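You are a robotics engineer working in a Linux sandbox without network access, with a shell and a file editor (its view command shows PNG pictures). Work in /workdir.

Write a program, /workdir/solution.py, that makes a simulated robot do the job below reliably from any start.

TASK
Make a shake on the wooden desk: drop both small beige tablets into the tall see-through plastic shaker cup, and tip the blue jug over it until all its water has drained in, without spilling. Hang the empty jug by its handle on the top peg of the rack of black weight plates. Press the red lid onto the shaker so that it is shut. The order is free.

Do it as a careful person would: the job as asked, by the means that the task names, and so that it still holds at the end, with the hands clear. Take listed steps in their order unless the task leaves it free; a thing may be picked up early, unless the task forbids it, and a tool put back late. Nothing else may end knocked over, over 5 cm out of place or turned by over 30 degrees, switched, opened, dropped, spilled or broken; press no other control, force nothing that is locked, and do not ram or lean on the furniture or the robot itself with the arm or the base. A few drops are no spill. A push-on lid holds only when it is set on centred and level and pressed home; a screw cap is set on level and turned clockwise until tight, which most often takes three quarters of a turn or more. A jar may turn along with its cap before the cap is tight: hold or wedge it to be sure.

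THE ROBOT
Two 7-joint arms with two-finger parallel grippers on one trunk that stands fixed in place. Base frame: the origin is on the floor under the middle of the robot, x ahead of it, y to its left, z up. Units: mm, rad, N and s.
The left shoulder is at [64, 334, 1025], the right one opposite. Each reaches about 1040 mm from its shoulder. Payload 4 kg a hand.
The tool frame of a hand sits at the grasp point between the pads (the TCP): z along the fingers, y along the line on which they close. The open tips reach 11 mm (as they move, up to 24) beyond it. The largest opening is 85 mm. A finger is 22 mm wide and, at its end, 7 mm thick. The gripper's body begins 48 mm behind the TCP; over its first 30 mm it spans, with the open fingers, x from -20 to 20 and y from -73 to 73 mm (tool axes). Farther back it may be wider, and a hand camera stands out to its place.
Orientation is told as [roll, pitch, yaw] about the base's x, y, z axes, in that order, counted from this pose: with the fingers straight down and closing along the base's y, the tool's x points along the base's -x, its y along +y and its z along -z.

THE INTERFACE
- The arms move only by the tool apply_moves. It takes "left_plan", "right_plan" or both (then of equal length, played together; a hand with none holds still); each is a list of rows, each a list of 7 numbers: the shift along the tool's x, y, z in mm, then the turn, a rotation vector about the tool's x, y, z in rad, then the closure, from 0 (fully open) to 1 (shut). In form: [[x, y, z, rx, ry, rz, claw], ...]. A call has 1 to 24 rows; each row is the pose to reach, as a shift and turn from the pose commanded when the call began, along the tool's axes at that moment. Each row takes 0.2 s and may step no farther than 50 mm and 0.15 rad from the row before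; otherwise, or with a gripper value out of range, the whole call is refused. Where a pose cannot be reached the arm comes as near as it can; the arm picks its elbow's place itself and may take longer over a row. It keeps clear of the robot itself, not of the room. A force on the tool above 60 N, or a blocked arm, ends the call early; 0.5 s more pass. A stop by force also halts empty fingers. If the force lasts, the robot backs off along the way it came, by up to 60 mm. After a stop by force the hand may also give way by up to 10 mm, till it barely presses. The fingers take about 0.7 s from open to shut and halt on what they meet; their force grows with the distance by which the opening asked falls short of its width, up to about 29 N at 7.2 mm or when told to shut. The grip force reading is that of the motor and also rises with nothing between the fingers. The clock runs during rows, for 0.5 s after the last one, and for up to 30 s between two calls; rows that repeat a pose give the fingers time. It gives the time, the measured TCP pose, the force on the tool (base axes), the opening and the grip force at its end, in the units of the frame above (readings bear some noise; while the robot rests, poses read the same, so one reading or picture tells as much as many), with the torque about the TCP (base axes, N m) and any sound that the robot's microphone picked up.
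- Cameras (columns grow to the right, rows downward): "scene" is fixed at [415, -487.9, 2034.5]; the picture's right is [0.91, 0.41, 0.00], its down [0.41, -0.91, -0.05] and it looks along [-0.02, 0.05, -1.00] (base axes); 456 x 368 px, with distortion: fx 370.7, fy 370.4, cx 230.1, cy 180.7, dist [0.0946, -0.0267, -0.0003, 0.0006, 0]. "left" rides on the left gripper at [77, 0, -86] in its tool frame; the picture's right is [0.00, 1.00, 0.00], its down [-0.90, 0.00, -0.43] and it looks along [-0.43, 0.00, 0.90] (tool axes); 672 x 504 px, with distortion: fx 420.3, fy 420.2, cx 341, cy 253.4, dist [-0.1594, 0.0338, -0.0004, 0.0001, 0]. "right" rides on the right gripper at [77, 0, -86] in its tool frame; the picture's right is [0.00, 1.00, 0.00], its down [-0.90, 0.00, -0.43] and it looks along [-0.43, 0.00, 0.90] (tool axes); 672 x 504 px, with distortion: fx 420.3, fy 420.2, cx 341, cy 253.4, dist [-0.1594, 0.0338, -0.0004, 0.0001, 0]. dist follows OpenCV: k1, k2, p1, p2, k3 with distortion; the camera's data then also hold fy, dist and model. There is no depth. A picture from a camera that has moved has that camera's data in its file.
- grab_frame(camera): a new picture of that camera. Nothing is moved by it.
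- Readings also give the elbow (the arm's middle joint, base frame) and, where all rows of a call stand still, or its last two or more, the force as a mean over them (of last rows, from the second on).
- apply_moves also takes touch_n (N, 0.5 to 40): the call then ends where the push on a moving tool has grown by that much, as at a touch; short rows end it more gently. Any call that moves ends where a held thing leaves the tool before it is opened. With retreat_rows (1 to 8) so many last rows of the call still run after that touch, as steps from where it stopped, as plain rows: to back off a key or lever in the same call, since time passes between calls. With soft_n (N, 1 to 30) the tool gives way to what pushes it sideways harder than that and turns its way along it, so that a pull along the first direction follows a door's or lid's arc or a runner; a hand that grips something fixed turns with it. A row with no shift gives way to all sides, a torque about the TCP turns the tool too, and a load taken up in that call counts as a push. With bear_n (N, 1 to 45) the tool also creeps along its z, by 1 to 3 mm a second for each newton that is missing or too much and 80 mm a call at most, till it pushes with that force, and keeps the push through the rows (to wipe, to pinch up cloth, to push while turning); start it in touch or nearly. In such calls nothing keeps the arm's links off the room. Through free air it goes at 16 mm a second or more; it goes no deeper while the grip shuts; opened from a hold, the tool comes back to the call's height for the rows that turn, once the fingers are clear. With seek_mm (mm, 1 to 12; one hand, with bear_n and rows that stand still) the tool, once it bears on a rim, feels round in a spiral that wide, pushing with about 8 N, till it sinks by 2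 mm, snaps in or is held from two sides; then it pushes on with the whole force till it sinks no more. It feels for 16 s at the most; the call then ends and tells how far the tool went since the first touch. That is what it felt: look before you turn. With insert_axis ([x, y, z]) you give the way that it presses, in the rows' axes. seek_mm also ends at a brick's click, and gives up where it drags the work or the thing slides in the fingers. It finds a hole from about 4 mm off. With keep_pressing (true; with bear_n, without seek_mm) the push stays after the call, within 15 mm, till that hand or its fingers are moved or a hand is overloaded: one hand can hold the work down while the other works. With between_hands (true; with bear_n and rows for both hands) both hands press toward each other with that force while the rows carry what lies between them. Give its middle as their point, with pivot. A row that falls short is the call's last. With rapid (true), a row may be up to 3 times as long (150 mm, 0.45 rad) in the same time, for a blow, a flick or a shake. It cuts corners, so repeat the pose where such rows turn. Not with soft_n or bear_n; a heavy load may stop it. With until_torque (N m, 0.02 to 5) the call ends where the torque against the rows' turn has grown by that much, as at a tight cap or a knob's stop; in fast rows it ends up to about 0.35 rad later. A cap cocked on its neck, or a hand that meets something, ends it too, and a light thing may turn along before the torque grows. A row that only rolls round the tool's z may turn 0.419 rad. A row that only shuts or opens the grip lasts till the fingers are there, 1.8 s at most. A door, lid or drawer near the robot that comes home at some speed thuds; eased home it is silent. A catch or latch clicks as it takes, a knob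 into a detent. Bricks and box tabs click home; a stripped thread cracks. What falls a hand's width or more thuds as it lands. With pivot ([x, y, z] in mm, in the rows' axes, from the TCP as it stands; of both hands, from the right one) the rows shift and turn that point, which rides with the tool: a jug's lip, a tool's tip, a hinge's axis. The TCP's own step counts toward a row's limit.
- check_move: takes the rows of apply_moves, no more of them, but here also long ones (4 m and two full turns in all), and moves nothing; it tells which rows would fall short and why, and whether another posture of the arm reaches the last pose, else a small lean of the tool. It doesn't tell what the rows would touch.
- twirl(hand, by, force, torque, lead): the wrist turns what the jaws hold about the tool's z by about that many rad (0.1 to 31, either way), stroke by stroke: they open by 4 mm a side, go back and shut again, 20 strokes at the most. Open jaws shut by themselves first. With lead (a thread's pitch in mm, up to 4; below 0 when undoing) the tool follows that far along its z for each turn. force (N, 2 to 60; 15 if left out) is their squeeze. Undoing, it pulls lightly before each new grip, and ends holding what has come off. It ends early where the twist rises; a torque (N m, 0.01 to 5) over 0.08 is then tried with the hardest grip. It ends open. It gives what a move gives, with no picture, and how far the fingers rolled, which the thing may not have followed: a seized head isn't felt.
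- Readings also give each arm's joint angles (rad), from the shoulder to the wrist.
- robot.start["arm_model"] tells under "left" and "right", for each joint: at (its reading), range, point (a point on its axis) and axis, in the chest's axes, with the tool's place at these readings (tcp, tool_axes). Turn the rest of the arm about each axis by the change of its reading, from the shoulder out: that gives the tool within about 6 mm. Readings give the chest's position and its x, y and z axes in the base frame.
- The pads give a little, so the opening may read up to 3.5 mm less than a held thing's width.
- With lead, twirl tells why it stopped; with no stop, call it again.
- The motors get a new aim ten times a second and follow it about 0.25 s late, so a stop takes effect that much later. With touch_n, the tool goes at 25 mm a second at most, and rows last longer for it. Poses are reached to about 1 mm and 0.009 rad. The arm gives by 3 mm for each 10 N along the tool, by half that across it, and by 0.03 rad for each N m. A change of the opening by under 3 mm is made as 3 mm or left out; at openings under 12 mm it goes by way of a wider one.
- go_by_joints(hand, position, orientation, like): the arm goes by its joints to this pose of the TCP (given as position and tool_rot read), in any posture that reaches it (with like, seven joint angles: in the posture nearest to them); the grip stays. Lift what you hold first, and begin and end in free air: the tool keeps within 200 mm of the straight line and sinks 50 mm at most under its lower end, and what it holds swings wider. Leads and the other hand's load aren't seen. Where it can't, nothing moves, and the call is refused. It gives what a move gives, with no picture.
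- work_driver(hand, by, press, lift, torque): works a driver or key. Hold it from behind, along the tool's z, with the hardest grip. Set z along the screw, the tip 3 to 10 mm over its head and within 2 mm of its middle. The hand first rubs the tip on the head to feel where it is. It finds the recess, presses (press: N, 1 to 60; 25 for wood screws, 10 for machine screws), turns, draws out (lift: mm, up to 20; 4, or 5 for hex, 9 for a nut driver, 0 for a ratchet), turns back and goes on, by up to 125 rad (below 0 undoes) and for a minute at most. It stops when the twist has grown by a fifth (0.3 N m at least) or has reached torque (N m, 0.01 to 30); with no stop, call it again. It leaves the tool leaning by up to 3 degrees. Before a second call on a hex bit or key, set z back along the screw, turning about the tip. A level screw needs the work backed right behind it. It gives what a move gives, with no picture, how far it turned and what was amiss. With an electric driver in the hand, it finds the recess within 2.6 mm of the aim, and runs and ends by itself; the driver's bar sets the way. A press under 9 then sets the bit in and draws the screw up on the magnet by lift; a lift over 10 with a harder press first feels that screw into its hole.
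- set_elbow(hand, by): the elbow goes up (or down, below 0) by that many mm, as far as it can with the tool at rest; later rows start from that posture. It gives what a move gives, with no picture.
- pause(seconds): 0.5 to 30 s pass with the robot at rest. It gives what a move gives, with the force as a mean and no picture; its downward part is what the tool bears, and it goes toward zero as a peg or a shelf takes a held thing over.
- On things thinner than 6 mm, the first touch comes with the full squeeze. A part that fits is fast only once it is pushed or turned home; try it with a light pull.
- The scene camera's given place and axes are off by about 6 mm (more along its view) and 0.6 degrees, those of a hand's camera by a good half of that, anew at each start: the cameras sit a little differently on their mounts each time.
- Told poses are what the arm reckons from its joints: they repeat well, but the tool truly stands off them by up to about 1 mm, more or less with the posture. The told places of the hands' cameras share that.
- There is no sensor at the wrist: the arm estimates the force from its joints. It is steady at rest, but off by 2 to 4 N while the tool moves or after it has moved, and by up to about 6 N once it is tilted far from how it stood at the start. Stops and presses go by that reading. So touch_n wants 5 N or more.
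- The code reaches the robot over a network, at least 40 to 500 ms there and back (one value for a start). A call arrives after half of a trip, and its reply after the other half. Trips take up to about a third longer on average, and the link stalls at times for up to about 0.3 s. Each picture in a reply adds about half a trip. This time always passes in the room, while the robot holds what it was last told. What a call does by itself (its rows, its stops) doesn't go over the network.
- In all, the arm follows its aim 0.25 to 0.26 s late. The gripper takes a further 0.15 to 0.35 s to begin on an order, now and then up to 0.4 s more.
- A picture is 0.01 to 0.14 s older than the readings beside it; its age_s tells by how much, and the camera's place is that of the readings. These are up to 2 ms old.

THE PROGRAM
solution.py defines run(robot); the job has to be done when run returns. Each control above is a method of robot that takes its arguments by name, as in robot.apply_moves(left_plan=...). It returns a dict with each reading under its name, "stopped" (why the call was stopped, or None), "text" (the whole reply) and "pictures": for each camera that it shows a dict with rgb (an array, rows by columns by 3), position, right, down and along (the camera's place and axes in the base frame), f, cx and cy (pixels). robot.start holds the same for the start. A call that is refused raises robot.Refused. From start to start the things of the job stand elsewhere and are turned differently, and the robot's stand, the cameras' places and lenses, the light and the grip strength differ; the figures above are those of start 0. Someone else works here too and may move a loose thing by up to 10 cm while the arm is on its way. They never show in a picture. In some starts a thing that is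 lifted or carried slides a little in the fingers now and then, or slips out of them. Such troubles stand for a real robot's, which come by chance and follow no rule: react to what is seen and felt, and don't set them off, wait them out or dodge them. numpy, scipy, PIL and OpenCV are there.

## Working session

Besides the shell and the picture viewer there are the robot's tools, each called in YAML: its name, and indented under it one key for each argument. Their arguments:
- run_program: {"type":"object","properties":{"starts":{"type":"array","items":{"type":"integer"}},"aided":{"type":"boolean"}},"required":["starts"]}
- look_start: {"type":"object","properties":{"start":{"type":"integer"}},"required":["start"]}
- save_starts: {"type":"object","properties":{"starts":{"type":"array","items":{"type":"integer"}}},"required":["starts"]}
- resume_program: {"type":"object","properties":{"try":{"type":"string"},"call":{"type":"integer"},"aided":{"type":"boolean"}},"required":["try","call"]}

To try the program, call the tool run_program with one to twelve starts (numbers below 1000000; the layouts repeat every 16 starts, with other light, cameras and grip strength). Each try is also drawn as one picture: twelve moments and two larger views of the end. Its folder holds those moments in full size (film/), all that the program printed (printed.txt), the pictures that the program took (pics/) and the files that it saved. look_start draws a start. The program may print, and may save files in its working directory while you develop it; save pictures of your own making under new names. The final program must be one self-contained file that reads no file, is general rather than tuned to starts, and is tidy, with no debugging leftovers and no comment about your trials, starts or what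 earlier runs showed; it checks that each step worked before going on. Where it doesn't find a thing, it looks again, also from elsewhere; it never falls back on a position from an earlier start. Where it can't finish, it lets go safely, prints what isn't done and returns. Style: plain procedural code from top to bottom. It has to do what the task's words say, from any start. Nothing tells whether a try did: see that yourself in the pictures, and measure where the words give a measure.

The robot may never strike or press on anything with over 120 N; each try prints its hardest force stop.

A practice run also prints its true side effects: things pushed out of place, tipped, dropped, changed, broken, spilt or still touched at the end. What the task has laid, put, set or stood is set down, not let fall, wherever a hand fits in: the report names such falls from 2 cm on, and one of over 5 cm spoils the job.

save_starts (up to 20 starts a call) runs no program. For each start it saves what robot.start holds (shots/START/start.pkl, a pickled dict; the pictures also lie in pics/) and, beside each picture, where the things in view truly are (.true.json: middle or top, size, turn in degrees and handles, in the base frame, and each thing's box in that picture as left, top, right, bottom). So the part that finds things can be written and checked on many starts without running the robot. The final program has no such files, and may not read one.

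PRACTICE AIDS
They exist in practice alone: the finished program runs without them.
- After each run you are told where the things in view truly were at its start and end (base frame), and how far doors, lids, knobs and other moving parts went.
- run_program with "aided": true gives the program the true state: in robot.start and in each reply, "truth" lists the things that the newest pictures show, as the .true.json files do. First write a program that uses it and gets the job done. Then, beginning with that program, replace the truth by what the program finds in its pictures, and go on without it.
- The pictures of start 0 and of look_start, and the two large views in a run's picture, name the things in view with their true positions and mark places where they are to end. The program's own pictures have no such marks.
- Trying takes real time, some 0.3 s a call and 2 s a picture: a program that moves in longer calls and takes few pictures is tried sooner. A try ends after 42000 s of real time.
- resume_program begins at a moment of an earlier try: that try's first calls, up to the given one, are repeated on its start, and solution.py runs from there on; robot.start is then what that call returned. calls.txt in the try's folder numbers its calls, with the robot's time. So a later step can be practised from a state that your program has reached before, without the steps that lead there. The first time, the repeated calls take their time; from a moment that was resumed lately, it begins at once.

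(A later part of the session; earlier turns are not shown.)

```bash
cd /workdir; grep -E "rows2 .*op2" runs/035_*/log.txt | cut -c1-140; sed -n '/===== pour/,/===== recover/p' runs/035_start122/log.txt | head -60 | cut -c1-230; sed -n '/^#24 /,/^#32 /p' runs/035_start122/log.txt | cut -c1-200
```

```text
runs/035_start119/log.txt:#19 53.5 apply l rows2  desk[-51.2 -17.9  25.3] op28.9/6.7 F[-0.2  1.1  0.2] slack0.58  
runs/035_start119/log.txt:#39 97.5 apply l rows2  desk[-418.  -104.5   24.9] op28.5/6.4 F[-2.2 -1.2 -1.1] slack0.86  
runs/035_start122/log.txt:#19 40.9 apply r rows2  desk[-83.8 -57.   26.7] op25.9/0.0 F[0.9 0.1 0.4] slack0.63  
runs/035_start122/log.txt:#21 43.9 apply r rows2  desk[-83.8 -57.   26.8] op24.1/0.1 F[0.7 0.  0.3] slack0.63  
runs/035_start122/log.txt:#34 65.0 apply r rows2  desk[-160.   -63.3   26.6] op28.4/5.3 F[ 0.  -0.1  0.6] slack0.81  
runs/035_start122/log.txt:#51 97.6 apply r rows2  desk[-397.3  -55.3   27.1] op28.8/5.2 F[-0.3  0.3  0.6] slack0.70  
===== pour [] t=113
  -- take ['jug'] t=113
  begin right 30/15 cost 7.1
#62 121.3 apply r rows2  desk[-260.9  -99.3  152.8] op85.3/0.0 F[ 0.6 -0.2 -0.8] slack0.32  
#63 look right 0.84 [ 3.9  0.  -1.4] 
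    seen: jug [-281.9 -106.7]  moved1.6   scores [0.36, 0.9, 0.0]
#64 123.4 apply r rows4  desk[-261.5  -98.6  152.8] op85.3/0.2 F[ 0.3 -1.  -0.4] slack0.33  
#65 126.3 apply r rows10 touch desk[-273.7 -103.5  104.7] op85.3/0.1 F[ 1.1 -0.1  0.7] slack0.48  
#66 look right 0.84 [ 3.9  0.  -1.4] 
      fit jug 0.82 [ 0.  -0.3  0. ] [0.  0.  0.1]
#67 128.9 apply r rows8 touch desk[-282.2 -106.8   71.1] op85.3/0.0 F[1.7 0.1 0.6] slack0.57  
#68 look right 0.84 [ 3.9  0.  -1.4] 
      fit jug 0.72 [0.2 0.  0.1] [ 0.   0.  -0.4]
#69 131.4 apply r rows2  desk[-282.2 -107.    71.2] op67.7/25.9 F[1.5 0.3 0.8] slack0.57  
#70 133.3 apply r rows7  desk[-282.  -106.8   90.8] op67.7/25.9 F[ 1.1  0.7 -4.1] slack0.53  
#71 look right 0.84 [ 3.9  0.  -1.4] 
    grip change [-0.1 -0.2  0. ] [0.2 0.3 0.3] tilt 0.4 [0.91] water 1
#72 136.7 apply r rows13  desk[-281.4 -108.1  232.7] op67.7/25.9 F[ 0.5  0.  -4.4] slack0.15  
#73 look right 0.84 [ 3.9  0.  -1.4] 
    grip change [ 0.1 -0.   0. ] [-0.   0.2 -0. ] tilt 0.1 [0.91] water 1
#74 141.0 apply r rows18  desk[-354.2 -115.9  233.2] op67.7/25.3 F[-0.4  0.4 -5. ] slack0.80  
#75 145.2 apply r rows18  desk[-425.8 -124.4  232.8] op67.7/25.4 F[ 1.3  0.2 -3. ] slack0.95  
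#76 look right 0.84 [ 3.9  0.  -1.4] 
    grip change [-0.1  0.1  0.1] [-0.  -0.   0.1] tilt 0.1 [0.86] water 1
#77 149.5 apply r rows18  desk[-499.2 -132.1  232.7] op67.7/25.8 F[ 1.4  0.1 -3.8] slack0.80  
#78 153.7 apply r rows18  desk[-571.  -140.3  233.1] op67.7/25.9 F[ 2.3  1.  -3.2] slack0.48  
#79 look right 0.84 [ 3.9  0.  -1.4] 
    grip change [-0.  -0.1 -0.1] [-0. -0.  0.] tilt 0.2 [0.93] water 1
#80 155.2 apply r rows4  desk[-571.2 -140.4  233.1] op67.7/25.6 F[ 2.1  1.1 -3.1] slack0.48  
#81 look right 0.84 [ 3.9  0.  -1.4] 
    grip change [ 0. -0. -0.] [-0.1 -0.   0. ] tilt 0.1 [0.85] water 1
#82 look right 0.84 [ 3.9  0.  -1.4] 
    seen: cup [-498.1  -69.7]  moved2.2   scores [1.33, 0.0]
  -- tip ['right'] t=155
#83 look right 0.84 [ 3.9  0.  -1.4] 
    grip change [ 0. -0. -0.] [-0. -0.  0.] tilt 0.1 [0.91] water 1
    seen: cup [-498.1  -69.7]  moved0.0   scores [1.34, 0.0]
#84 158.6 apply r rows9  desk[-550.6 -122.6  225.6] op67.7/25.9 F[-0.2 -0.9 -3.1] slack0.64  
#85 look right 0.84 [ 3.9  0.  -1.4] 
    grip change [ 0.  -0.  -0.1] [ 0. -0.  0.] tilt 12.1 [0.93] water 1
    seen: cup [-497.8  -69.6]  moved0.3   scores [1.34, 0.16]
#86 161.5 apply r rows10  desk[-541.3 -112.8  214.6] op67.7/25.5 F[ 0.8 -0.8 -3. ] slack0.73  
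#87 look right 0.84 [ 3.9  0.  -1.4] 
    grip change [-0.1  0.   0.1] [ 0.1  0.1 -0. ] tilt 24.8 [0.89] water 0
    seen: cup [-497.9  -70.8]  moved1.2 | lid [-560.9 -218.6]  moved1.0   scores [1.08, 0.74]
#88 164.7 apply r rows10  desk[-540.3 -112.8  212. ] op67.7/25.8 F[ 0.4 -0.7 -2.6] slack0.75  
#89 look right 0.84 [ 3.9  0.  -1.4] 
    grip change [-0.1  0.1  0.2] [ 0.1  0.1 -0.1] tilt 37.8 [0.86] water 0
#90 167.2 apply r rows9  desk[-539.5 -111.9  204.4] op67.7/25.8 F[ 0.3 -0.5 -2.5] slack0.75  
#91 look right 0.84 [ 3.9  0.  -1.4] 
    grip change [-0.  -0.1 -0.1] [ 0.1 -0.1  0. ] tilt 49.2 [0.74] water 0
#92 169.8 apply r rows9  desk[-537.3 -110.3  197.5] op67.7/26.1 F[ 0.3 -1.3 -3.9] slack0.72  
#93 look right 0.84 [ 3.9  0.  -1.4] 
    grip change [-0.3  0.   0.1] [-0.3 -0.5  0.1] tilt 60.3 [0.67] water 0
#94 171.9 apply r rows11  desk[-534.  -106.8  198.8] op30.2/1.6 F[-0.8 -0.7 -0.4] slack0.65 stopped in row 8 (right hand): the held thing left the tool; the commanded pose is now the measured one heard: thud
pour: the right hand stopped short: stopped in row 8 (right hand): the held thing left the tool; the commanded pose is now the measured one
===== recover [] t=172
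===== pour [] t=178
  begin right 0/180 cost 0.3
#98 look right 0.84 [ 3.9  0.  -1.4] 
#24 look right 0.84 [ 3.9  0.  -1.4] 
    seen: tablet 1 [-159.8  -66.8]  MOVED77.6   scores [0.38, 0.0, 0.0]
  -- withdraw ['right'] t=48
#25 51.4 apply r rows9  desk[-106.3  -17.9  196.2] op50.0/0.1 F[ 0.3 -0.1 -0.3] slack0.57  
  begin right 90/10 cost 1.7
#27 55.4 apply r rows2  desk[-159.7  -49.9  110.2] op85.3/0.0 F[1.1 0.2 0. ] slack0.73  
#28 look right 0.84 [ 3.9  0.  -1.4] 
    seen: tablet 1 [-159.9  -65.1]  moved1.7   scores [0.4, 0.0, 0.0]
#29 58.2 apply r rows4  desk[-159.9  -47.9  110.1] op50.0/0.0 F[ 1.4  0.2 -0.1] slack0.73  
#30 61.1 apply r rows10 touch desk[-160.2  -57.2   60.4] op50.0/0.1 F[ 0.7 -0.9  0.1] slack0.79  
#31 look right 0.84 [ 3.9  0.  -1.4] 
      fit tablet 0.30 [0.2 0.8 0. ] [0. 0. 0.]
#32 63.5 apply r rows8 touch desk[-160.   -63.4   26.3] op50.0/0.0 F[ 0.  -0.1  0.3] slack0.81  
```

View /workdir/runs/035_start122/film.png

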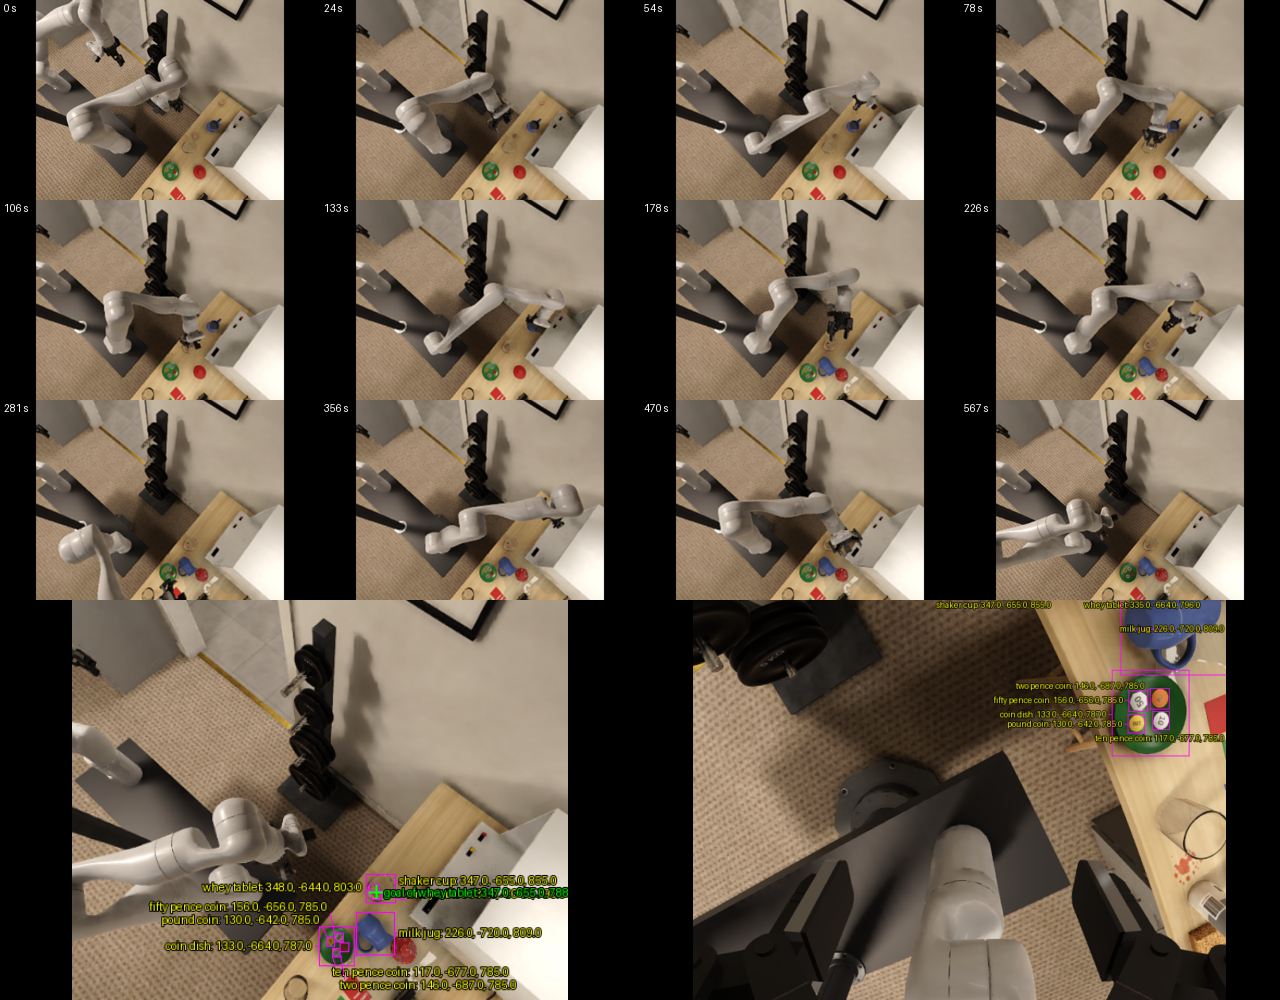

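```bash
cd /workdir && cat dev/slides.py; python3 dev/slides.py runs/02[2356]_* runs/028_* runs/03[45]_* 2>&1 | cut -c1-220
```

```text
import sys,re,glob,os,numpy as np
for d in sys.argv[1:]:
    f=d+'/log.txt' if os.path.exists(d+'/log.txt') else d+'/printed.txt'
    o=[];g='';step='';F=0;n=0;lifts=0
    for l in open(f):
        if l.startswith('====='): step=l.split()[1]
        if l.startswith('  begin') and '/180' not in l: g=l.split()[2]
        m=re.search(r'op[\d.]+/([\d.]+)',l)
        if m: F=max(F,float(m.group(1)))
        if l.startswith('#'): n=l.split()[0]
        if 'left the tool' in l and l.startswith('#'): o.append(f'{n} {step[:4]} {g} OUT')
        m=re.search(r'grip change \[(.*?)\] \[(.*?)\] tilt ([\d.]+)',l)
        if m:
            a=np.array(m.group(1).split(),float);b=np.array(m.group(2).split(),float)
            if np.linalg.norm(a)>2.3 or np.linalg.norm(b)>3: o.append(f'{n} {step[:4]} {g} t{float(m.group(3)):.0f} {np.linalg.norm(a):.0f}mm/{np.linalg.norm(b):.0f}°')
    print(d.split('/')[-1],'%.0fN'%F,' | '.join(o))
022_start48 25N #64 pour 0/30 t4 8mm/4° | #114 pour 0/30 t4 4mm/4° | #119 pour 0/30 t0 2mm/0°
022_start49 24N #88 pour 330/15 t3 4mm/3° | #121 hang 150/15 t0 5mm/1° | #125 hang 150/15 t60 4mm/4° | #147 hang 150/15 t0 4mm/1° | #152 hang 150/15 t52 9mm/14° | #174 hang 150/15 t2 20mm/2° | #199 hang 140/15 t59 8mm/6°
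022_start51 25N 
022_start52 42N #113 pour 345/30 t1 6mm/1°
022_start56 42N 
022_start57 38N 
023_start66 24N 
023_start69 25N 
023_start70 28N 
023_start71 25N #60 pour 345/45 t5 5mm/5° | #66 pour 345/45 t24 6mm/15° | #73 reco 345/45 t3 2mm/3° | #75 reco 345/45 t0 2mm/0° | #97 pour 345/45 t0 3mm/0° | #119 pour 345/45 t5 5mm/5° | #129 pour 345/45 t4 11mm/4° | #15
023_start74 39N 
023_start75 24N 
023_start76 40N 
023_start77 28N 
023_start78 39N #69 reco 30/45 t0 6mm/2° | #98 pour 30/45 OUT
023_start79 35N 
025_start84 32N #97 pour 345/30 t1 6mm/2° | #150 pour 345/30 t1 5mm/2°
025_start85 24N 
025_start86 32N #100 pour 30/45 t47 4mm/16° | #133 pour 30/45 t38 4mm/13° | #168 pour 30/45 t48 4mm/15°
025_start87 33N 
025_start91 35N 
025_start92 21N #63 pour 30/45 t0 3mm/1° | #86 pour 330/30 t0 14mm/1° | #123 pour 330/30 t44 5mm/18°
025_start93 38N #144 hang 204/15 t2 19mm/2°
025_start94 34N #74 pour 30/45 t4 6mm/4° | #121 pour 30/45 t6 5mm/6°
026_start101 30N 
026_start102 24N #90 pour 30/45 t0 4mm/1° | #100 pour 30/45 t49 3mm/12° | #148 pour 30/45 t1 3mm/1° | #174 hang 156/30 t22 33mm/50° | #177 hang 156/30 t23 7mm/49°
026_start103 26N #64 pour 330/45 t0 3mm/0° | #90 pour 330/45 t3 6mm/3° | #112 hang 204/15 OUT
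026_start107 43N #89 pour 345/30 t1 43mm/3° | #132 pour 345/30 t110 4mm/1° | #203 hang 156/60 t63 9mm/3°
026_start108 38N 
026_start110 32N #60 pour 30/45 t0 3mm/0°
026_start96 27N #90 pour 0/30 t1 6mm/1°
026_start97 25N 
026_start98 30N 
026_start99 38N #63 pour 0/30 OUT | #84 pour 0/30 t2 15mm/2° | #89 reco 0/30 t0 6mm/1° | #112 pour 0/30 t2 5mm/2° | #157 hang 156/0 t1 15mm/1°
028_start112 32N 
028_start113 42N #66 pour 330/15 t1 3mm/1° | #68 pour 330/15 t0 2mm/1° | #80 pour 330/15 t21 12mm/47° | #171 hang 156/30 t62 5mm/2°
028_start116 43N #108 pour 345/30 t2 5mm/2° | #110 pour 345/30 t0 4mm/1°
028_start117 25N 
028_start118 24N 
028_start119 38N #19 drop 130/40 OUT | #274 drop 70/45 OUT
028_start121 39N 
028_start122 4N 
028_start123 25N #60 pour 195/60 t0 6mm/2° | #78 reco 195/60 OUT
028_start124 45N 
034_start123 25N #1 reco  t5 42mm/15° | #25 pour 320/30 t1 5mm/2° | #115 hang 204/15 t70 6mm/6°
035_start119 38N 
035_start122 26N #94 pour 30/15 OUT
```

```bash
cd /workdir && ls && ls dev dev/src && wc -l dev/src/*.py && ls runs | tail -20
```

```text
dev
pics
runs
shots
solution.py
start0
tab.py
tab2.py
dev:
base.py
cov.sh
e1.py
e2.py
e3.py
ed.py
g1.py
g2.py
g3.py
g4.py
griptest.py
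handpic.py
hooks.py
k0.py
k1.py
kin.py
lidtest.py
lint.py
m1.py
m2.py
m3.py
mock.py
mockall.sh
o1.py
o2.py
o3.py
o4.py
off.py
pics.py
probe.py
regrip.py
sheet.py
slides.py
src
t1.py
t2.py
util.py
v1.py
v2.py
v3.py
v4.py
v5.py
v6.py
v7.py
vis.py
w1.py
w10.py
w11.py
w12.py
w13.py
w14.py
w15.py
w16.py
w17.py
w2.py
w3.py
w4.py
w5.py
w6.py
w7.py
w8.py
w9.py

dev/src:
a_head.py
b_kin.py
c_space.py
d_plan.py
e_move.py
f_see.py
g_look.py
h_ways.py
i_steps.py
  137 dev/src/a_head.py
   83 dev/src/b_kin.py
  166 dev/src/c_space.py
  105 dev/src/d_plan.py
  189 dev/src/e_move.py
  395 dev/src/f_see.py
  152 dev/src/g_look.py
  238 dev/src/h_ways.py
  426 dev/src/i_steps.py
 1891 total
026_start99
027_start102
028_start112
028_start113
028_start116
028_start117
028_start118
028_start119
028_start121
028_start122
028_start123
028_start124
029_start119
030_start119
031_start119
032_start119
033_start119
034_start123
035_start119
035_start122
```

```bash
cd /workdir && cat dev/src/a_head.py dev/src/i_steps.py
```

```text
"""Make a shake: pour the jug into the shaker, hang the jug up, drop both tablets in, press the lid on.

Lengths are in mm and poses are 4 x 4 matrices in the base frame. The program finds the desk, the rack
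and the loose things in its pictures, and chooses hand, grip and posture for each step by testing many
candidates against the arms' reach and a model of the furniture.
"""
import itertools

import cv2
import numpy as np
from scipy.sparse.csgraph import dijkstra
from scipy.spatial.transform import Rotation

HANDS = ("right", "left")
TABLETS = ("tablet 1", "tablet 2")
JOB = {"tablet 1": "dropping the first tablet in", "tablet 2": "dropping the second tablet in",
       "pour": "pouring the water in", "hang": "hanging the jug up", "lid": "pressing the lid on"}
DEG = np.pi / 180

# Shapes. Each thing's frame stands in the middle of its foot; the jug's x points to its handle.
CUP_RADIUS, CUP_HEIGHT = 37.0, 150.0
TABLET_RADIUS, TABLET_HEIGHT = 15.0, 16.0
LID_RADIUS, LID_HEIGHT, KNOB_RADIUS, KNOB_TOP = 39.5, 14.0, 15.5, 32.0
JUG_LIP = np.array([-38.0, 0.0, 100.0])
JUG_HOLE = np.array([49.5, 0.0, 65.0])
HANDLE_PATH = np.array([(29, 85), (40.1, 87.8), (52.1, 88.1), (63.5, 82.6), (70, 73.1), (71.7, 63.4), (67.5, 52.6),
                        (59.9, 41.9), (49.5, 32.6), (34.8, 26.5)])
PEG_RADIUS, PEG_FREE, PLATE_RADIUS = 12.5, 110.0, 65.0
DESK_HEIGHT, DESK_THICKNESS, PEG_HEIGHT = 780.0, 30.0, 1119.5
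CAMERA_PLACE = np.array([77.0, 0.0, -86.0])

# The part of the desk that is searched, in the desk's frame.
MAP_STEP = 1.25
MAP_X, MAP_Y = np.arange(-800, 40, MAP_STEP), np.arange(-370, 60, MAP_STEP)

ARM = {}      # each arm's dimensions and joint ranges
STATE = {}    # the newest readings, the commanded poses and what the hands hold
WORLD = {}    # the poses of the things found so far


class Trouble(Exception):
    """A step did not work."""


# ---------------------------------------------------------------- geometry

def unit(v):
    v = np.asarray(v, float)
    return v / np.linalg.norm(v, axis=-1, keepdims=True)


def wrap(angle):
    return (angle + np.pi) % (2 * np.pi) - np.pi


def grid(*axes):
    """All combinations of the given values, as one flat array for each."""
    return [g.ravel() for g in np.meshgrid(*axes, indexing="ij")]


def turn(axis, angle):
    """Poses turned about x, y or z."""
    k = "xyz".index(axis)
    i, j = (k + 1) % 3, (k + 2) % 3
    pose = np.zeros(np.shape(angle) + (4, 4))
    pose[..., k, k] = pose[..., 3, 3] = 1
    pose[..., i, i] = pose[..., j, j] = np.cos(angle)
    pose[..., j, i] = np.sin(angle)
    pose[..., i, j] = -pose[..., j, i]
    return pose


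def shift(x, y, z):
    """Poses shifted along the axes."""
    place = np.stack(np.broadcast_arrays(x, y, z), -1)
    pose = np.zeros(place.shape[:-1] + (4, 4)) + np.eye(4)
    pose[..., :3, 3] = place
    return pose


def pose_of(place, rotvec=(0, 0, 0)):
    pose = shift(*place)
    pose[:3, :3] = Rotation.from_rotvec(rotvec).as_matrix()
    return pose


def rotvec_of(pose):
    flat = Rotation.from_matrix(pose[..., :3, :3].reshape(-1, 3, 3)).as_rotvec()
    return flat.reshape(pose.shape[:-2] + (3,))


def inverse(pose):
    return np.linalg.inv(pose)


def carried(pose, points):
    """Points of a pose's own frame, in the outer frame."""
    return np.asarray(points, float) @ np.swapaxes(pose[..., :3, :3], -1, -2) + pose[..., None, :3, 3]


def spot(pose):
    return pose[..., :3, 3]


def heading(pose):
    return np.arctan2(pose[..., 1, 0], pose[..., 0, 0])


def apart(first, second):
    return np.linalg.norm(spot(first) - spot(second), axis=-1)


def raised(pose, height):
    return shift(0, 0, height) @ pose


def between(first, last, step, swing):
    """Evenly spaced poses after the first up to the last, along a new leading axis."""
    change = inverse(first) @ last
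    path, twist = spot(change), rotvec_of(change)
    count = max(1, int(np.ceil(max(np.linalg.norm(path, axis=-1).max() / step,
                                   np.linalg.norm(twist, axis=-1).max() / swing))))
    share = (np.arange(1, count + 1) / count).reshape((-1,) + (1,) * path.ndim)
    parts = shift(*np.moveaxis(share * path, -1, 0))
    parts[..., :3, :3] = Rotation.from_rotvec((share * twist).reshape(-1, 3)).as_matrix().reshape(
        parts.shape[:-2] + (3, 3))
    return first @ parts


DOWN = np.diag([-1.0, 1.0, -1.0, 1.0])


def leaning(side, lean):
    """Tool poses that point down while the wrist leans toward a side, with the camera on top."""
    return turn("z", side) @ turn("y", lean) @ DOWN


# ---------------------------------------------------------------- taking up and setting down

def holds(hand, name):
    return abs(opening_now(hand) - WIDTHS[kind_of(name)][0]) < 8 and STATE["reading"][hand + "_grip_force"] > 1.3


def close_on(robot, name, plan):
    """From the last look to the grip. Where that fails, the hand comes back open."""
    hand, grip, (_, opening, squeeze) = plan["hand"], plan["grip"], WIDTHS[kind_of(name)]
    start, target = WORLD[name] @ grip @ inverse(plan["way"][1]) @ plan["way"][:2]
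    STATE["closure"][hand] = 1 - opening / 85
    move(robot, hand, [start], 10)
    for back in (35, 0):
        if not (glide(robot, hand, [target @ shift(0, 0, -back)], 8, touch_n=8) and in_place(look(robot, hand), name)):
            break
    else:
        for asked in (squeeze, squeeze - 2):
            fingers(robot, hand, asked)
            if holds(hand, name):
                STATE["held"][hand], STATE["planned grip"], STATE["gripped at"] = (name, grip), grip, target
                STATE["standing"].remove(name)
                return True
            fingers(robot, hand, opening)
    move(robot, hand, [start], 10)
    return False


def take(robot, name, plans_for):
    """Go to a thing, look at it from close by and grip it. Where it is not as it was, plan anew."""
    for _ in range(5):
        search(robot, [name, "cup"])
        plans, planned = plans_for(), WORLD[name]
        if not plans:
            STATE["missed"].add(name)
        plan = first_of(plans, f"take the {name}")
        hand = plan["hand"]
        begin(robot, plan)
        seen = name in refresh(look(robot, hand))
        if seen and apart(planned, WORLD[name]) < 12 and abs(wrap(heading(planned) - heading(WORLD[name]))) < 0.15:
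            if close_on(robot, name, plan):
                return plan
            seen = name in refresh(look(robot, hand))
        withdraw(robot, hand)
        if not seen:
            del WORLD[name]
        STATE["doubt"] += 0.7
    raise Trouble(f"the {name} could not be gripped")


def let_go(robot, hand):
    name, grip = STATE["held"].pop(hand)
    WORLD[name] = tool_now(hand) @ inverse(grip)
    fingers(robot, hand, WIDTHS[kind_of(name)][1])


def touch_down(robot, hand, place):
    """Lower the load the last bit until the desk bears it, and leave it there."""
    name, grip = STATE["held"][hand]
    if glide(robot, hand, [raised(place, 6) @ grip], 4, touch_n=7):
        glide(robot, hand, [raised(place, -8) @ grip], 1.2, touch_n=6)
    if spot(tool_now(hand) @ inverse(grip))[2] > DESK_HEIGHT + 9:
        move(robot, hand, [raised(place, 35) @ grip], 10, 0.05)
        raise Trouble(f"something lies where the {name} was to stand")
    let_go(robot, hand)
    STATE["standing"].add(name)
    WORLD[name] = on_desk(place)
    move(robot, hand, [STATE["aim"][hand] @ BACK_OFF], 10)
    refresh(look(robot, hand))


def set_down(robot, hand, place):
    """Set the load down from just over a place, minding how it sits in the fingers."""
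    for height in (35, 20):
        name, grip = STATE["held"][hand]
        move(robot, hand, [raised(place, height) @ grip], 10, 0.05)
        if name not in TABLETS:
            firm_grip(look(robot, hand))
    touch_down(robot, hand, place)


def put_down(robot, hand, places, costs):
    name, grip = STATE["held"][hand]
    STATE["planned grip"] = grip
    plan = bring(robot, hand, *standing_way(name, grip, places), costs, f"set the {name} down")
    set_down(robot, hand, places[plan["index"]])


def carry_jug(robot, hand, keys):
    """Carry the jug through these poses of it, minding before and after each how it sits in the fingers."""
    for key in keys:
        move(robot, hand, [key @ firm_grip(look(robot, hand))], *GENTLY)
    firm_grip(look(robot, hand))


def lift_jug(robot, plan):
    """Lift the jug that was just gripped off the desk. Returns its further poses in the plan."""
    move(robot, plan["hand"], [raised(STATE["aim"][plan["hand"]], 20)], 6)
    return plan["way"][2:] @ inverse(plan["grip"])


def take_jug(robot, plans_for, stand_plans):
    """Take up the jug for its next step. Where it stands badly for that, it is first stood otherwise."""
    for _ in range(4):
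        search(robot, ["jug", "cup"])
        if plans_for():
            break
        stands = free_places("jug")
        costs = rated_stands(stands, stand_plans)
        plan = take(robot, "jug", lambda: shift_plans(stands, costs))
        keys = lift_jug(robot, plan)
        carry_jug(robot, plan["hand"], keys[:3])
        set_down(robot, plan["hand"], keys[4])
    return take(robot, "jug", plans_for)


def sight_cup(robot, hand):
    """See the shaker past the load, if need be from farther back. Tells how far it was moved."""
    planned = WORLD["cup"]
    for _ in range(3):
        if "cup" in refresh(look(robot, hand)):
            return apart(planned, WORLD["cup"])
        withdraw(robot, hand, rise=0)
    STATE["missed"].add("cup")
    raise Trouble("the shaker is not where it was")


def over_cup(robot, hand, way_for, aim):
    """Bring the load over the shaker, as that stands now. Returns the rest of the way."""
    for _ in range(4):
        planned = WORLD["cup"]
        plan = bring(robot, hand, *way_for(), aim)
        if sight_cup(robot, hand) < 12:
            return dict(plan, way=shift(*(spot(WORLD["cup"]) - spot(planned))) @ plan["way"])
        STATE["doubt"] += 0.7
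    raise Trouble("the shaker does not stay in place")


# ---------------------------------------------------------------- the steps of the job

def drop_tablet(robot, name):
    def mind_tablet():
        if not holds(hand, name):
            raise Trouble("it slipped out of the fingers")

    plan = take(robot, name, lambda: tablet_plans(name))
    hand = plan["hand"]
    move(robot, hand, [STATE["aim"][hand] @ inverse(plan["way"][1]) @ plan["way"][0]], 15)
    mind_tablet()
    back, above, over = over_cup(robot, hand, lambda: drop_way(plan["grip"]), "the shaker")["way"]
    mind_tablet()
    move(robot, hand, [above], 15)
    move(robot, hand, [over], 8, touch_n=8)
    mind_tablet()
    let_go(robot, hand)
    del WORLD[name]
    move(robot, hand, [above, back], 15)
    STATE["standing"].add(name)
    if name in refresh(look(robot, hand)) and apart(WORLD[name], WORLD["cup"]) < 110:
        raise Trouble("it lies beside the shaker")
    STATE["standing"].remove(name)
    WORLD.pop(name, None)
    return True


def tilt_of(hand):
    return np.arccos(min((tool_now(hand) @ inverse(STATE["held"][hand][1]))[2, 2], 1)) / DEG


def right_jug(robot, hand, bearing):
    """Back through the stages of pouring. Where the arm cannot follow them as they are, the jug swings
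    round the shaker meanwhile, or stays a little tilted."""
    grip, tilts = STATE["held"][hand][1], POUR_STAGES[::-1, 0]
    swing, least = grid(np.array([0, 12, -12, 25, -25]) * DEG, [0, 12, 25])
    way = np.array([raised(pouring(bearing + swing, np.maximum(tilt, least)), 10) @ grip
                    for tilt in tilts[tilts <= max(tilt_of(hand) - 3, 0)]])
    plans = best_ways(way, [laden("jug", "cup")] * len(way), grip, 15 * np.abs(swing) + least / 4, [hand], True)
    glide(robot, hand, plans[0]["way"] if plans else way[:, 0], *GENTLY)


def tip(robot, hand, bearing):
    """Tip the jug stage by stage, each time minding how it now sits in the fingers, and right it again.
    Returns the tilt at which it was left to drain."""
    less = np.array([0, 4, 8, 12])
    try:
        for stage in POUR_STAGES[1:, 0]:
            view, planned = look(robot, hand), WORLD["cup"]
            grip = firm_grip(view)
            if stage < 40 and "cup" in refresh(view) and apart(planned, WORLD["cup"]) > 10:
                raise Trouble("the shaker was moved")
            goals = pouring(bearing, stage - less) @ grip
            for plan in best_ways([goals], [laden("jug", "cup")], grip, 3.0 * less, [hand], True):
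                move(robot, hand, plan["way"], 10, 0.035)
        robot.pause(seconds=2.5)
        measure_grip(look(robot, hand))
        return tilt_of(hand)
    finally:
        if holds(hand, "jug"):
            right_jug(robot, hand, bearing)


def pour(robot):
    plan = take_jug(robot, lambda: pour_plans(WORLD["jug"][None], WIDEST_SWING),
                    lambda stands: pour_plans(stands, 0.5, 60))
    hand, keys = plan["hand"], lift_jug(robot, plan)
    for _ in range(3):
        carry_jug(robot, hand, keys[:4])
        if sight_cup(robot, hand) < 12:
            break
        grip = STATE["held"][hand][1]
        way, legs = pour_way(STATE["aim"][hand] @ inverse(grip), grip, *grid(np.arange(-180, 181, 15) * DEG, OVER_CUP))
        keys = first_of(best_ways(way, legs, grip, 0.0, [hand], True), "the shaker")["way"] @ inverse(grip)
    else:
        raise Trouble("the shaker does not stay in place")
    if tip(robot, hand, heading(keys[3])) < DRAINING_TILT:
        raise Trouble("the jug could not be tipped far enough")
    view = look(robot, hand)
    grip = measure_grip(view)
    if water_seen(view):
        raise Trouble("there is still water in the jug")
    STATE["done"].add("pour")
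    stands = free_places("jug")
    reached = best_ways(*standing_way("jug", grip, stands), grip, 0.0, [hand], wanted=len(stands))
    stands = stands[[plan["index"] for plan in reached]]
    put_down(robot, hand, stands, rated_stands(stands, lambda stands: hang_plans(stands, 100)))
    return True


def thread(robot, hand):
    """Slide the handle over the peg and lower it till the peg bears it. Where the jug has slid in the
    fingers, or meets something on the way or nothing below, it is drawn back again."""
    choices, costs = hang_choices()
    grip = STATE["planned grip"] = STATE["held"][hand][1]
    *attitude, depth = choices[bring(robot, hand, *hang_way(grip, choices), costs, "the peg")["index"]]
    for distance in (-25, -15):
        view = look(robot, hand)
        if has_slid(measure_grip(view), np.inf, 25):
            raise Trouble("the jug swings loosely in the fingers")
        if has_slid(STATE["held"][hand][1]):
            break
        grip = STATE["held"][hand][1]
        rack, share = fit(view, "peg", WORLD["rack"], (3, 1.5, 1.5, 0, 0, 0), covers=past_load(view)["covers"])
        if share > 0.45:
            WORLD["rack"] = rack
        move(robot, hand, [hanging(*attitude, distance) @ grip], 8, 0.05)
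    else:
        hung = hanging(*attitude, depth) @ grip
        if glide(robot, hand, [hung], 4, touch_n=7):
            if not glide(robot, hand, [raised(hung, -16)], 0.8, touch_n=5) and holds(hand, "jug"):
                return True
            glide(robot, hand, [hung], 4)
    glide(robot, hand, [hanging(*attitude, -45) @ grip], 6)
    return False


def hang(robot):
    plan = take_jug(robot, lambda: hang_plans(WORLD["jug"][None]), lambda stands: hang_plans(stands, 100))
    hand = plan["hand"]
    carry_jug(robot, hand, lift_jug(robot, plan))
    if not any(thread(robot, hand) for _ in range(4)):
        raise Trouble("the handle did not go onto the peg")
    let_go(robot, hand)
    move(robot, hand, [STATE["aim"][hand] @ BACK_OFF], 8)
    jug, share = fit(look(robot, hand), "jug", WORLD["jug"], (4, 4, 4, 4, 10, 4), (30, 15, 6, 3))
    along, *across = carried(inverse(WORLD["rack"]) @ jug, [JUG_HOLE])[0]
    return share > 0.3 and along > 0 and np.hypot(*across) < 20


def press_lid(robot, hand):
    """Set the lid on centred and level, press it and ease off. Where it has not snapped home, it is lifted off."""
    grip, angles = measure_grip(look(robot, hand)), np.arange(0, 360, 15) * DEG
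    plan = over_cup(robot, hand, lambda: (*closing_way(grip, angles), 0.0), "the shaker")
    seat = raised(WORLD["cup"], CUP_HEIGHT) @ turn("z", angles[plan["index"]])
    for height in (30, 10):
        grip = measure_grip(look(robot, hand))
        move(robot, hand, [raised(seat, height) @ grip], 8, 0.04)
    STATE["heard"] = ""
    if not glide(robot, hand, [raised(seat, -8) @ grip], 1.0, touch_n=6):
        down = -STATE["aim"][hand][2, :3]
        for force, rows in ((45, 12), (2, 10)):
            send(robot, hand, np.array([STATE["aim"][hand]] * rows), bear_n=force, insert_axis=down.tolist())
    if "snap" in STATE["heard"]:
        return True
    glide(robot, hand, [raised(seat, 60) @ grip], 6)
    STATE["doubt"] += 2
    return False


def close_shaker(robot):
    hand = take(robot, "lid", lid_plans)["hand"]
    move(robot, hand, [raised(STATE["aim"][hand], 80)], 15)
    if not any(press_lid(robot, hand) for _ in range(3)):
        raise Trouble("the lid did not snap home")
    let_go(robot, hand)
    glide(robot, hand, [raised(STATE["aim"][hand], 70)], 10)
    return fit(look(robot, hand), "lid", raised(WORLD["cup"], CUP_HEIGHT), (4, 4, 2, 0, 0, 0), (20, 8, 3))[1] > 0.3


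def get_rid_of(robot, hand, tries):
    """Set down what the hand holds; what has slid down nearly to the desk is left right there. Where that has
    failed, the hand first moves off, or goes back to where it gripped, turned as it was then, so that a
    loose load swings back."""
    name = STATE["held"][hand][0]
    if tries % 2:
        withdraw(robot, hand)
    elif tries:
        bring(robot, hand, [raised(STATE["gripped at"], np.array([70, 120, 180]))], [laden(name)], 0.0, "go back")
    grip = STATE["held"][hand][1] if name in TABLETS else measure_grip(look(robot, hand))
    load = STATE["aim"][hand] @ inverse(grip)
    if spot(load)[2] < DESK_HEIGHT + 22 and load[2, 2] > np.cos(10 * DEG) and inset(load) > 30:
        touch_down(robot, hand, on_desk(load))
    else:
        put_down(robot, hand, *nearby_places(name, grip, load))


def recover(robot):
    """After a mishap: note what was lost, set down what is still held, and draw the hands back."""
    for hand in HANDS:
        for tries in range(7):
            name = STATE["held"].get(hand, [None])[0]
            if name and not holds(hand, name):
                let_go(robot, hand)
                STATE["standing"].add(name)
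                STATE["missed"].add(name)
            elif name:
                try:
                    get_rid_of(robot, hand, tries)
                except Trouble as trouble:
                    print(trouble)
                    STATE["doubt"] += 1
        if not resting(hand):
            withdraw(robot, hand)
    while STATE["missed"]:
        WORLD.pop(STATE["missed"].pop(), None)


def find_rack_closely(robot, views):
    """A close view that shows the plates on the top peg."""
    for distance in (260, 330, 290, 400):
        guess = WORLD["rack"] = find_rack(views)
        target = carried(guess, [(70, 0, 0)])[0]
        views = views + [look_at(robot, target, distance, 50, views[3:], heading(guess) + np.pi)]
        WORLD["rack"], share = fit(views[-1], "plates", guess, (15, 15, 0, 0, 0, 0), (35, 15, 6, 3), placed(guess, PEG))
        if share > 0.4:
            return views[-1]
    raise Trouble("cannot find the rack")


def survey(robot):
    """Find the desk, the rack and the things of the job."""
    pictures = robot.start["pictures"]
    views = [view_of(pictures["scene"])] + [taken(hand, pictures[hand]) for hand in HANDS]
    WORLD["desk"] = find_desk(views)
    rack_view, near = find_rack_closely(robot, views), [look_at_desk(robot, -200, -100)]
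    for x in (-480, -100, -350):
        near = [corrected(view) for view in near + [look_at_desk(robot, x, -100, near[1:])]]
        before, WORLD["desk"] = WORLD["desk"], find_desk(near)
        if apart(before, WORLD["desk"]) < 60:
            break
    else:
        raise Trouble("cannot find the desk's corner")
    guess = shift(*spot(WORLD["rack"])) @ turn("z", heading(WORLD["desk"]))
    WORLD["rack"] = fit(corrected(rack_view), "plates", guess, (6, 6, 0, 0, 0, 0), covers=placed(guess, PEG))[0]
    for view in near:
        refresh(view)
    try:
        search(robot, STATE["standing"], near)
    except Trouble as trouble:
        print(trouble)


def prepare(robot):
    learn_arms(robot.start)
    WORLD.clear()
    STATE.clear()
    STATE.update(reading=robot.start, heard="", held={}, done=set(), missed=set(), doubt=0.0,
                 standing={"cup", "jug", "lid", *TABLETS}, chance=np.random.default_rng(0))
    STATE["aim"] = {hand: tool_now(hand) for hand in HANDS}
    STATE["mount"] = {hand: inverse(tool_now(hand)) @ view_of(robot.start["pictures"][hand])["pose"] for hand in HANDS}
    STATE["closure"] = {hand: 0.0 for hand in HANDS}
    STATE["offset"] = {hand: (0.35, np.eye(4)) for hand in HANDS}
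    STATE["brightest"] = {hand: 0.0 for hand in HANDS}


def attempt(robot, name, step, *arguments):
    """Carry out a step that is still to do. After a mishap it is tried again, a few times."""
    for tries in range(10):
        if name in STATE["done"] or STATE["held"]:
            return
        STATE["doubt"] = np.clip(tries - 1, 0, 4)
        try:
            if step(robot, *arguments):
                STATE["done"].add(name)
            return
        except Trouble as trouble:
            print(f"{name}: {trouble}")
            recover(robot)


def make_shake(robot):
    """A tablet that the jug keeps the hand from is left till the jug is gone."""
    survey(robot)
    for name in TABLETS:
        if name in WORLD and "cup" in WORLD and tablet_plans(name):
            attempt(robot, name, drop_tablet, name)
    attempt(robot, "pour", pour)
    if "pour" in STATE["done"]:
        attempt(robot, "hang", hang)
    for name in TABLETS:
        attempt(robot, name, drop_tablet, name)
    if STATE["done"] >= {"pour", *TABLETS}:
        attempt(robot, "lid", close_shaker)
    for hand in HANDS:
        if hand not in STATE["held"]:
            rest(robot, hand)


def run(robot):
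    prepare(robot)
    try:
        make_shake(robot)
    except (Trouble, robot.Refused) as trouble:
        print(trouble)
        recover(robot)
    for name, words in JOB.items():
        if name not in STATE["done"]:
            print(f"not done: {words}")
```

```bash
cd /workdir && cat dev/src/*.py > solution.py && python3 dev/lint.py solution.py; wc -l solution.py; cat dev/hooks.py
```

```text
unused global run
1892 lines
1891 solution.py


# ======== development hooks (not part of the program)
import pickle,time,re,traceback
np.set_printoptions(precision=1,suppress=True,linewidth=220)
SNAP={}
_print=print
def print(*a):
    with open('log.txt','a') as f: _print(*a,file=f)
    if str(a[0]).startswith(('END','Traceback','not done','pour:','hang:','lid:','tablet')): _print(*a)
class Abort(BaseException): pass
class Spy:
    def __init__(s,r): s.r=r; s.n=0; s.start=r.start; s.Refused=r.Refused; s.last=[]; s.t=0; s.see(r.start)
    def see(s,g):
        if g.get('truth'): s.last=g['truth']
    def __getattr__(s,k):
        def f(**a):
            s.n+=1
            if s.t>800: raise Abort()
            try: g=getattr(s.r,k)(**a)
            except s.Refused as e:
                print(f'#{s.n} {k} REFUSED {e}'); raise
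            s.see(g); s.t=g.get('time_s',s.t)
            h=a.get('hand') or ('left' if 'left_plan' in a else 'right' if 'right_plan' in a else None)
            heard=' '.join(l.strip() for l in g['text'].split('\n') if 'heard' in l)
            if k=='apply_moves' or g.get('stopped') or heard:
                h=h or 'right'; q=np.array(g[h+'_joint angles'])
                print(f"#{s.n} {s.t:.1f} {k[:5]} {h[0]} rows{len(a.get(h+'_plan',[]))} {'touch' if 'touch_n' in a else 'bear' if 'bear_n' in a else ''} desk{carried(inverse(WORLD['desk']),[g[h+'_position']])[0]} op{g[h+'_opening']}/{g[h+'_grip_force']} F{np.array(g[h+'_force'])} slack{joint_slack(h,q):.2f}",(g.get('stopped') or '')[:110],heard)
            return g
        return f
SPY=[None]
def truth_poses():
    W={'tablet':[]}
    for t in SPY[0].last:
        if 'centre' not in t: continue
        if t['name']=='shaker cup': W['cup']=t
        if t['name']=='milk jug': W['jug']=t
        if t['name']=='shaker lid': W['lid']=t
        if t['name']=='whey tablet': W['tablet'].append(t)
    return W
def hook(n,after=None,before=None):
    f=globals()[n]
    def g(*a,**k):
        b=before(*a,**k) if before else None
        r=f(*a,**k)
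        if after: after(r,b,*a,**k)
        return r
    globals()[n]=g
def _look(v,b,robot,cam):
    SNAP[SPY[0].n]=dict(cam=cam,world=dict(WORLD),held=dict(STATE['held']),standing=set(STATE['standing']),done=set(STATE['done']),pose=v['pose'],tool=v.get('tool'),covers=v['covers'],offset=dict(STATE['offset']),opening=opening_now(cam),truth=truth_poses(),aim=dict(STATE['aim']),closure=dict(STATE['closure']),mount=STATE['mount'])
    pickle.dump(SNAP,open('snap.pkl','wb'))
    T=truth_poses(); n=STATE['held'].get(cam,[0])[0]; j=T.get(n) if n in('jug','lid') else None
    print(f'#{SPY[0].n} look {cam}','%.2f'%STATE['offset'][cam][0],spot(STATE['offset'][cam][1]),(n,j['centre'],j['yaw'],j['tilt']) if j else '')
def _refresh(r,old,v):
    T=truth_poses(); o=[]
    for n in sorted(r):
        p=WORLD[n]; e=''
        if n in('cup','lid') and n in T: e=spot(p)[:2]-T[n]['centre'][:2]
        if n=='jug' and n in T: e=np.append(carried(p,[(18.5,0,0)])[0,:2]-T[n]['centre'][:2],wrap(heading(p)-T[n]['yaw']*DEG)/DEG)
        if n in TABLETS and T['tablet']: e=min((spot(p)[:2]-t['centre'][:2] for t in T['tablet']),key=np.linalg.norm)
        m=apart(p,old[n]) if n in old else -1
        o.append(f"{n} {spot(inverse(WORLD['desk'])@p)[:2]} {'err'+str(e) if len(e) else ''} {'MOVED' if m>14 else 'moved'}{m:.1f}")
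    print('    seen:',' | '.join(o),'  scores',SC); SC.clear()
SC=[]
def _sure(r,b,found,least): SC.append(round(float(max([s for s,_ in found],default=0)),2))
def _grip(g,old,v):
    d=inverse(g)@old; print('    grip change',spot(d),rotvec_of(d)/DEG,'tilt %.1f'%tilt_of(v['hand']),FS,'water %d'%water_seen(v) if STATE['held'][v['hand']][0]=='jug' else ''); FS.clear()
FS=[]; INP=[0]
def _fit(r,b,view,kind,guess,*a,**k):
    if 'pivot' in k: FS.append(round(float(r[1]),2))
    elif traceback.extract_stack()[-3].name in('in_place','thread','hang','close_shaker','survey','find_rack_closely'): print('      fit',kind,'%.2f'%r[1],spot(inverse(guess)@r[0]),rotvec_of(inverse(guess)@r[0])/DEG)
def desc(g):
    z=-g[:3,2]; return '%d/%d'%(round(np.arctan2(g[0,1],-g[1,1])/DEG+180)%360,round(np.arccos(min(z[2],1))/DEG))
hook('look',_look); hook('refresh',_refresh,lambda v:dict(WORLD)); hook('measure_grip',_grip,lambda v:STATE['held'][v['hand']][1]); hook('fit',_fit); hook('surest',_sure)
hook('begin',None,lambda robot,p:print('  begin',p['hand'],desc(p['grip']),'cost %.1f'%p['cost']))
hook('bring',lambda p,b,*a:print('  brought',a[-1],'cost %.1f'%p['cost'],p['index']))
for _n in ('survey','drop_tablet','pour','hang','close_shaker','recover','set_down','tip','take','withdraw','thread','press_lid'):
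    hook(_n,None,lambda *a,_n=_n,**k:print('=====' if _n in('survey','drop_tablet','pour','hang','close_shaker','recover') else '  --',_n,[x for x in a if isinstance(x,str)],'t=%.0f'%SPY[0].t))
_run=run
def run(robot):
    SPY[0]=Spy(robot); SNAP.clear(); t=time.process_time()
    try: _run(SPY[0])
    except BaseException: print(traceback.format_exc())
    print('END',sorted(STATE['done']),'t=%.0f'%SPY[0].t,'calls',SPY[0].n,'pics',len(SNAP),'cpu %.0f'%(time.process_time()-t))
```

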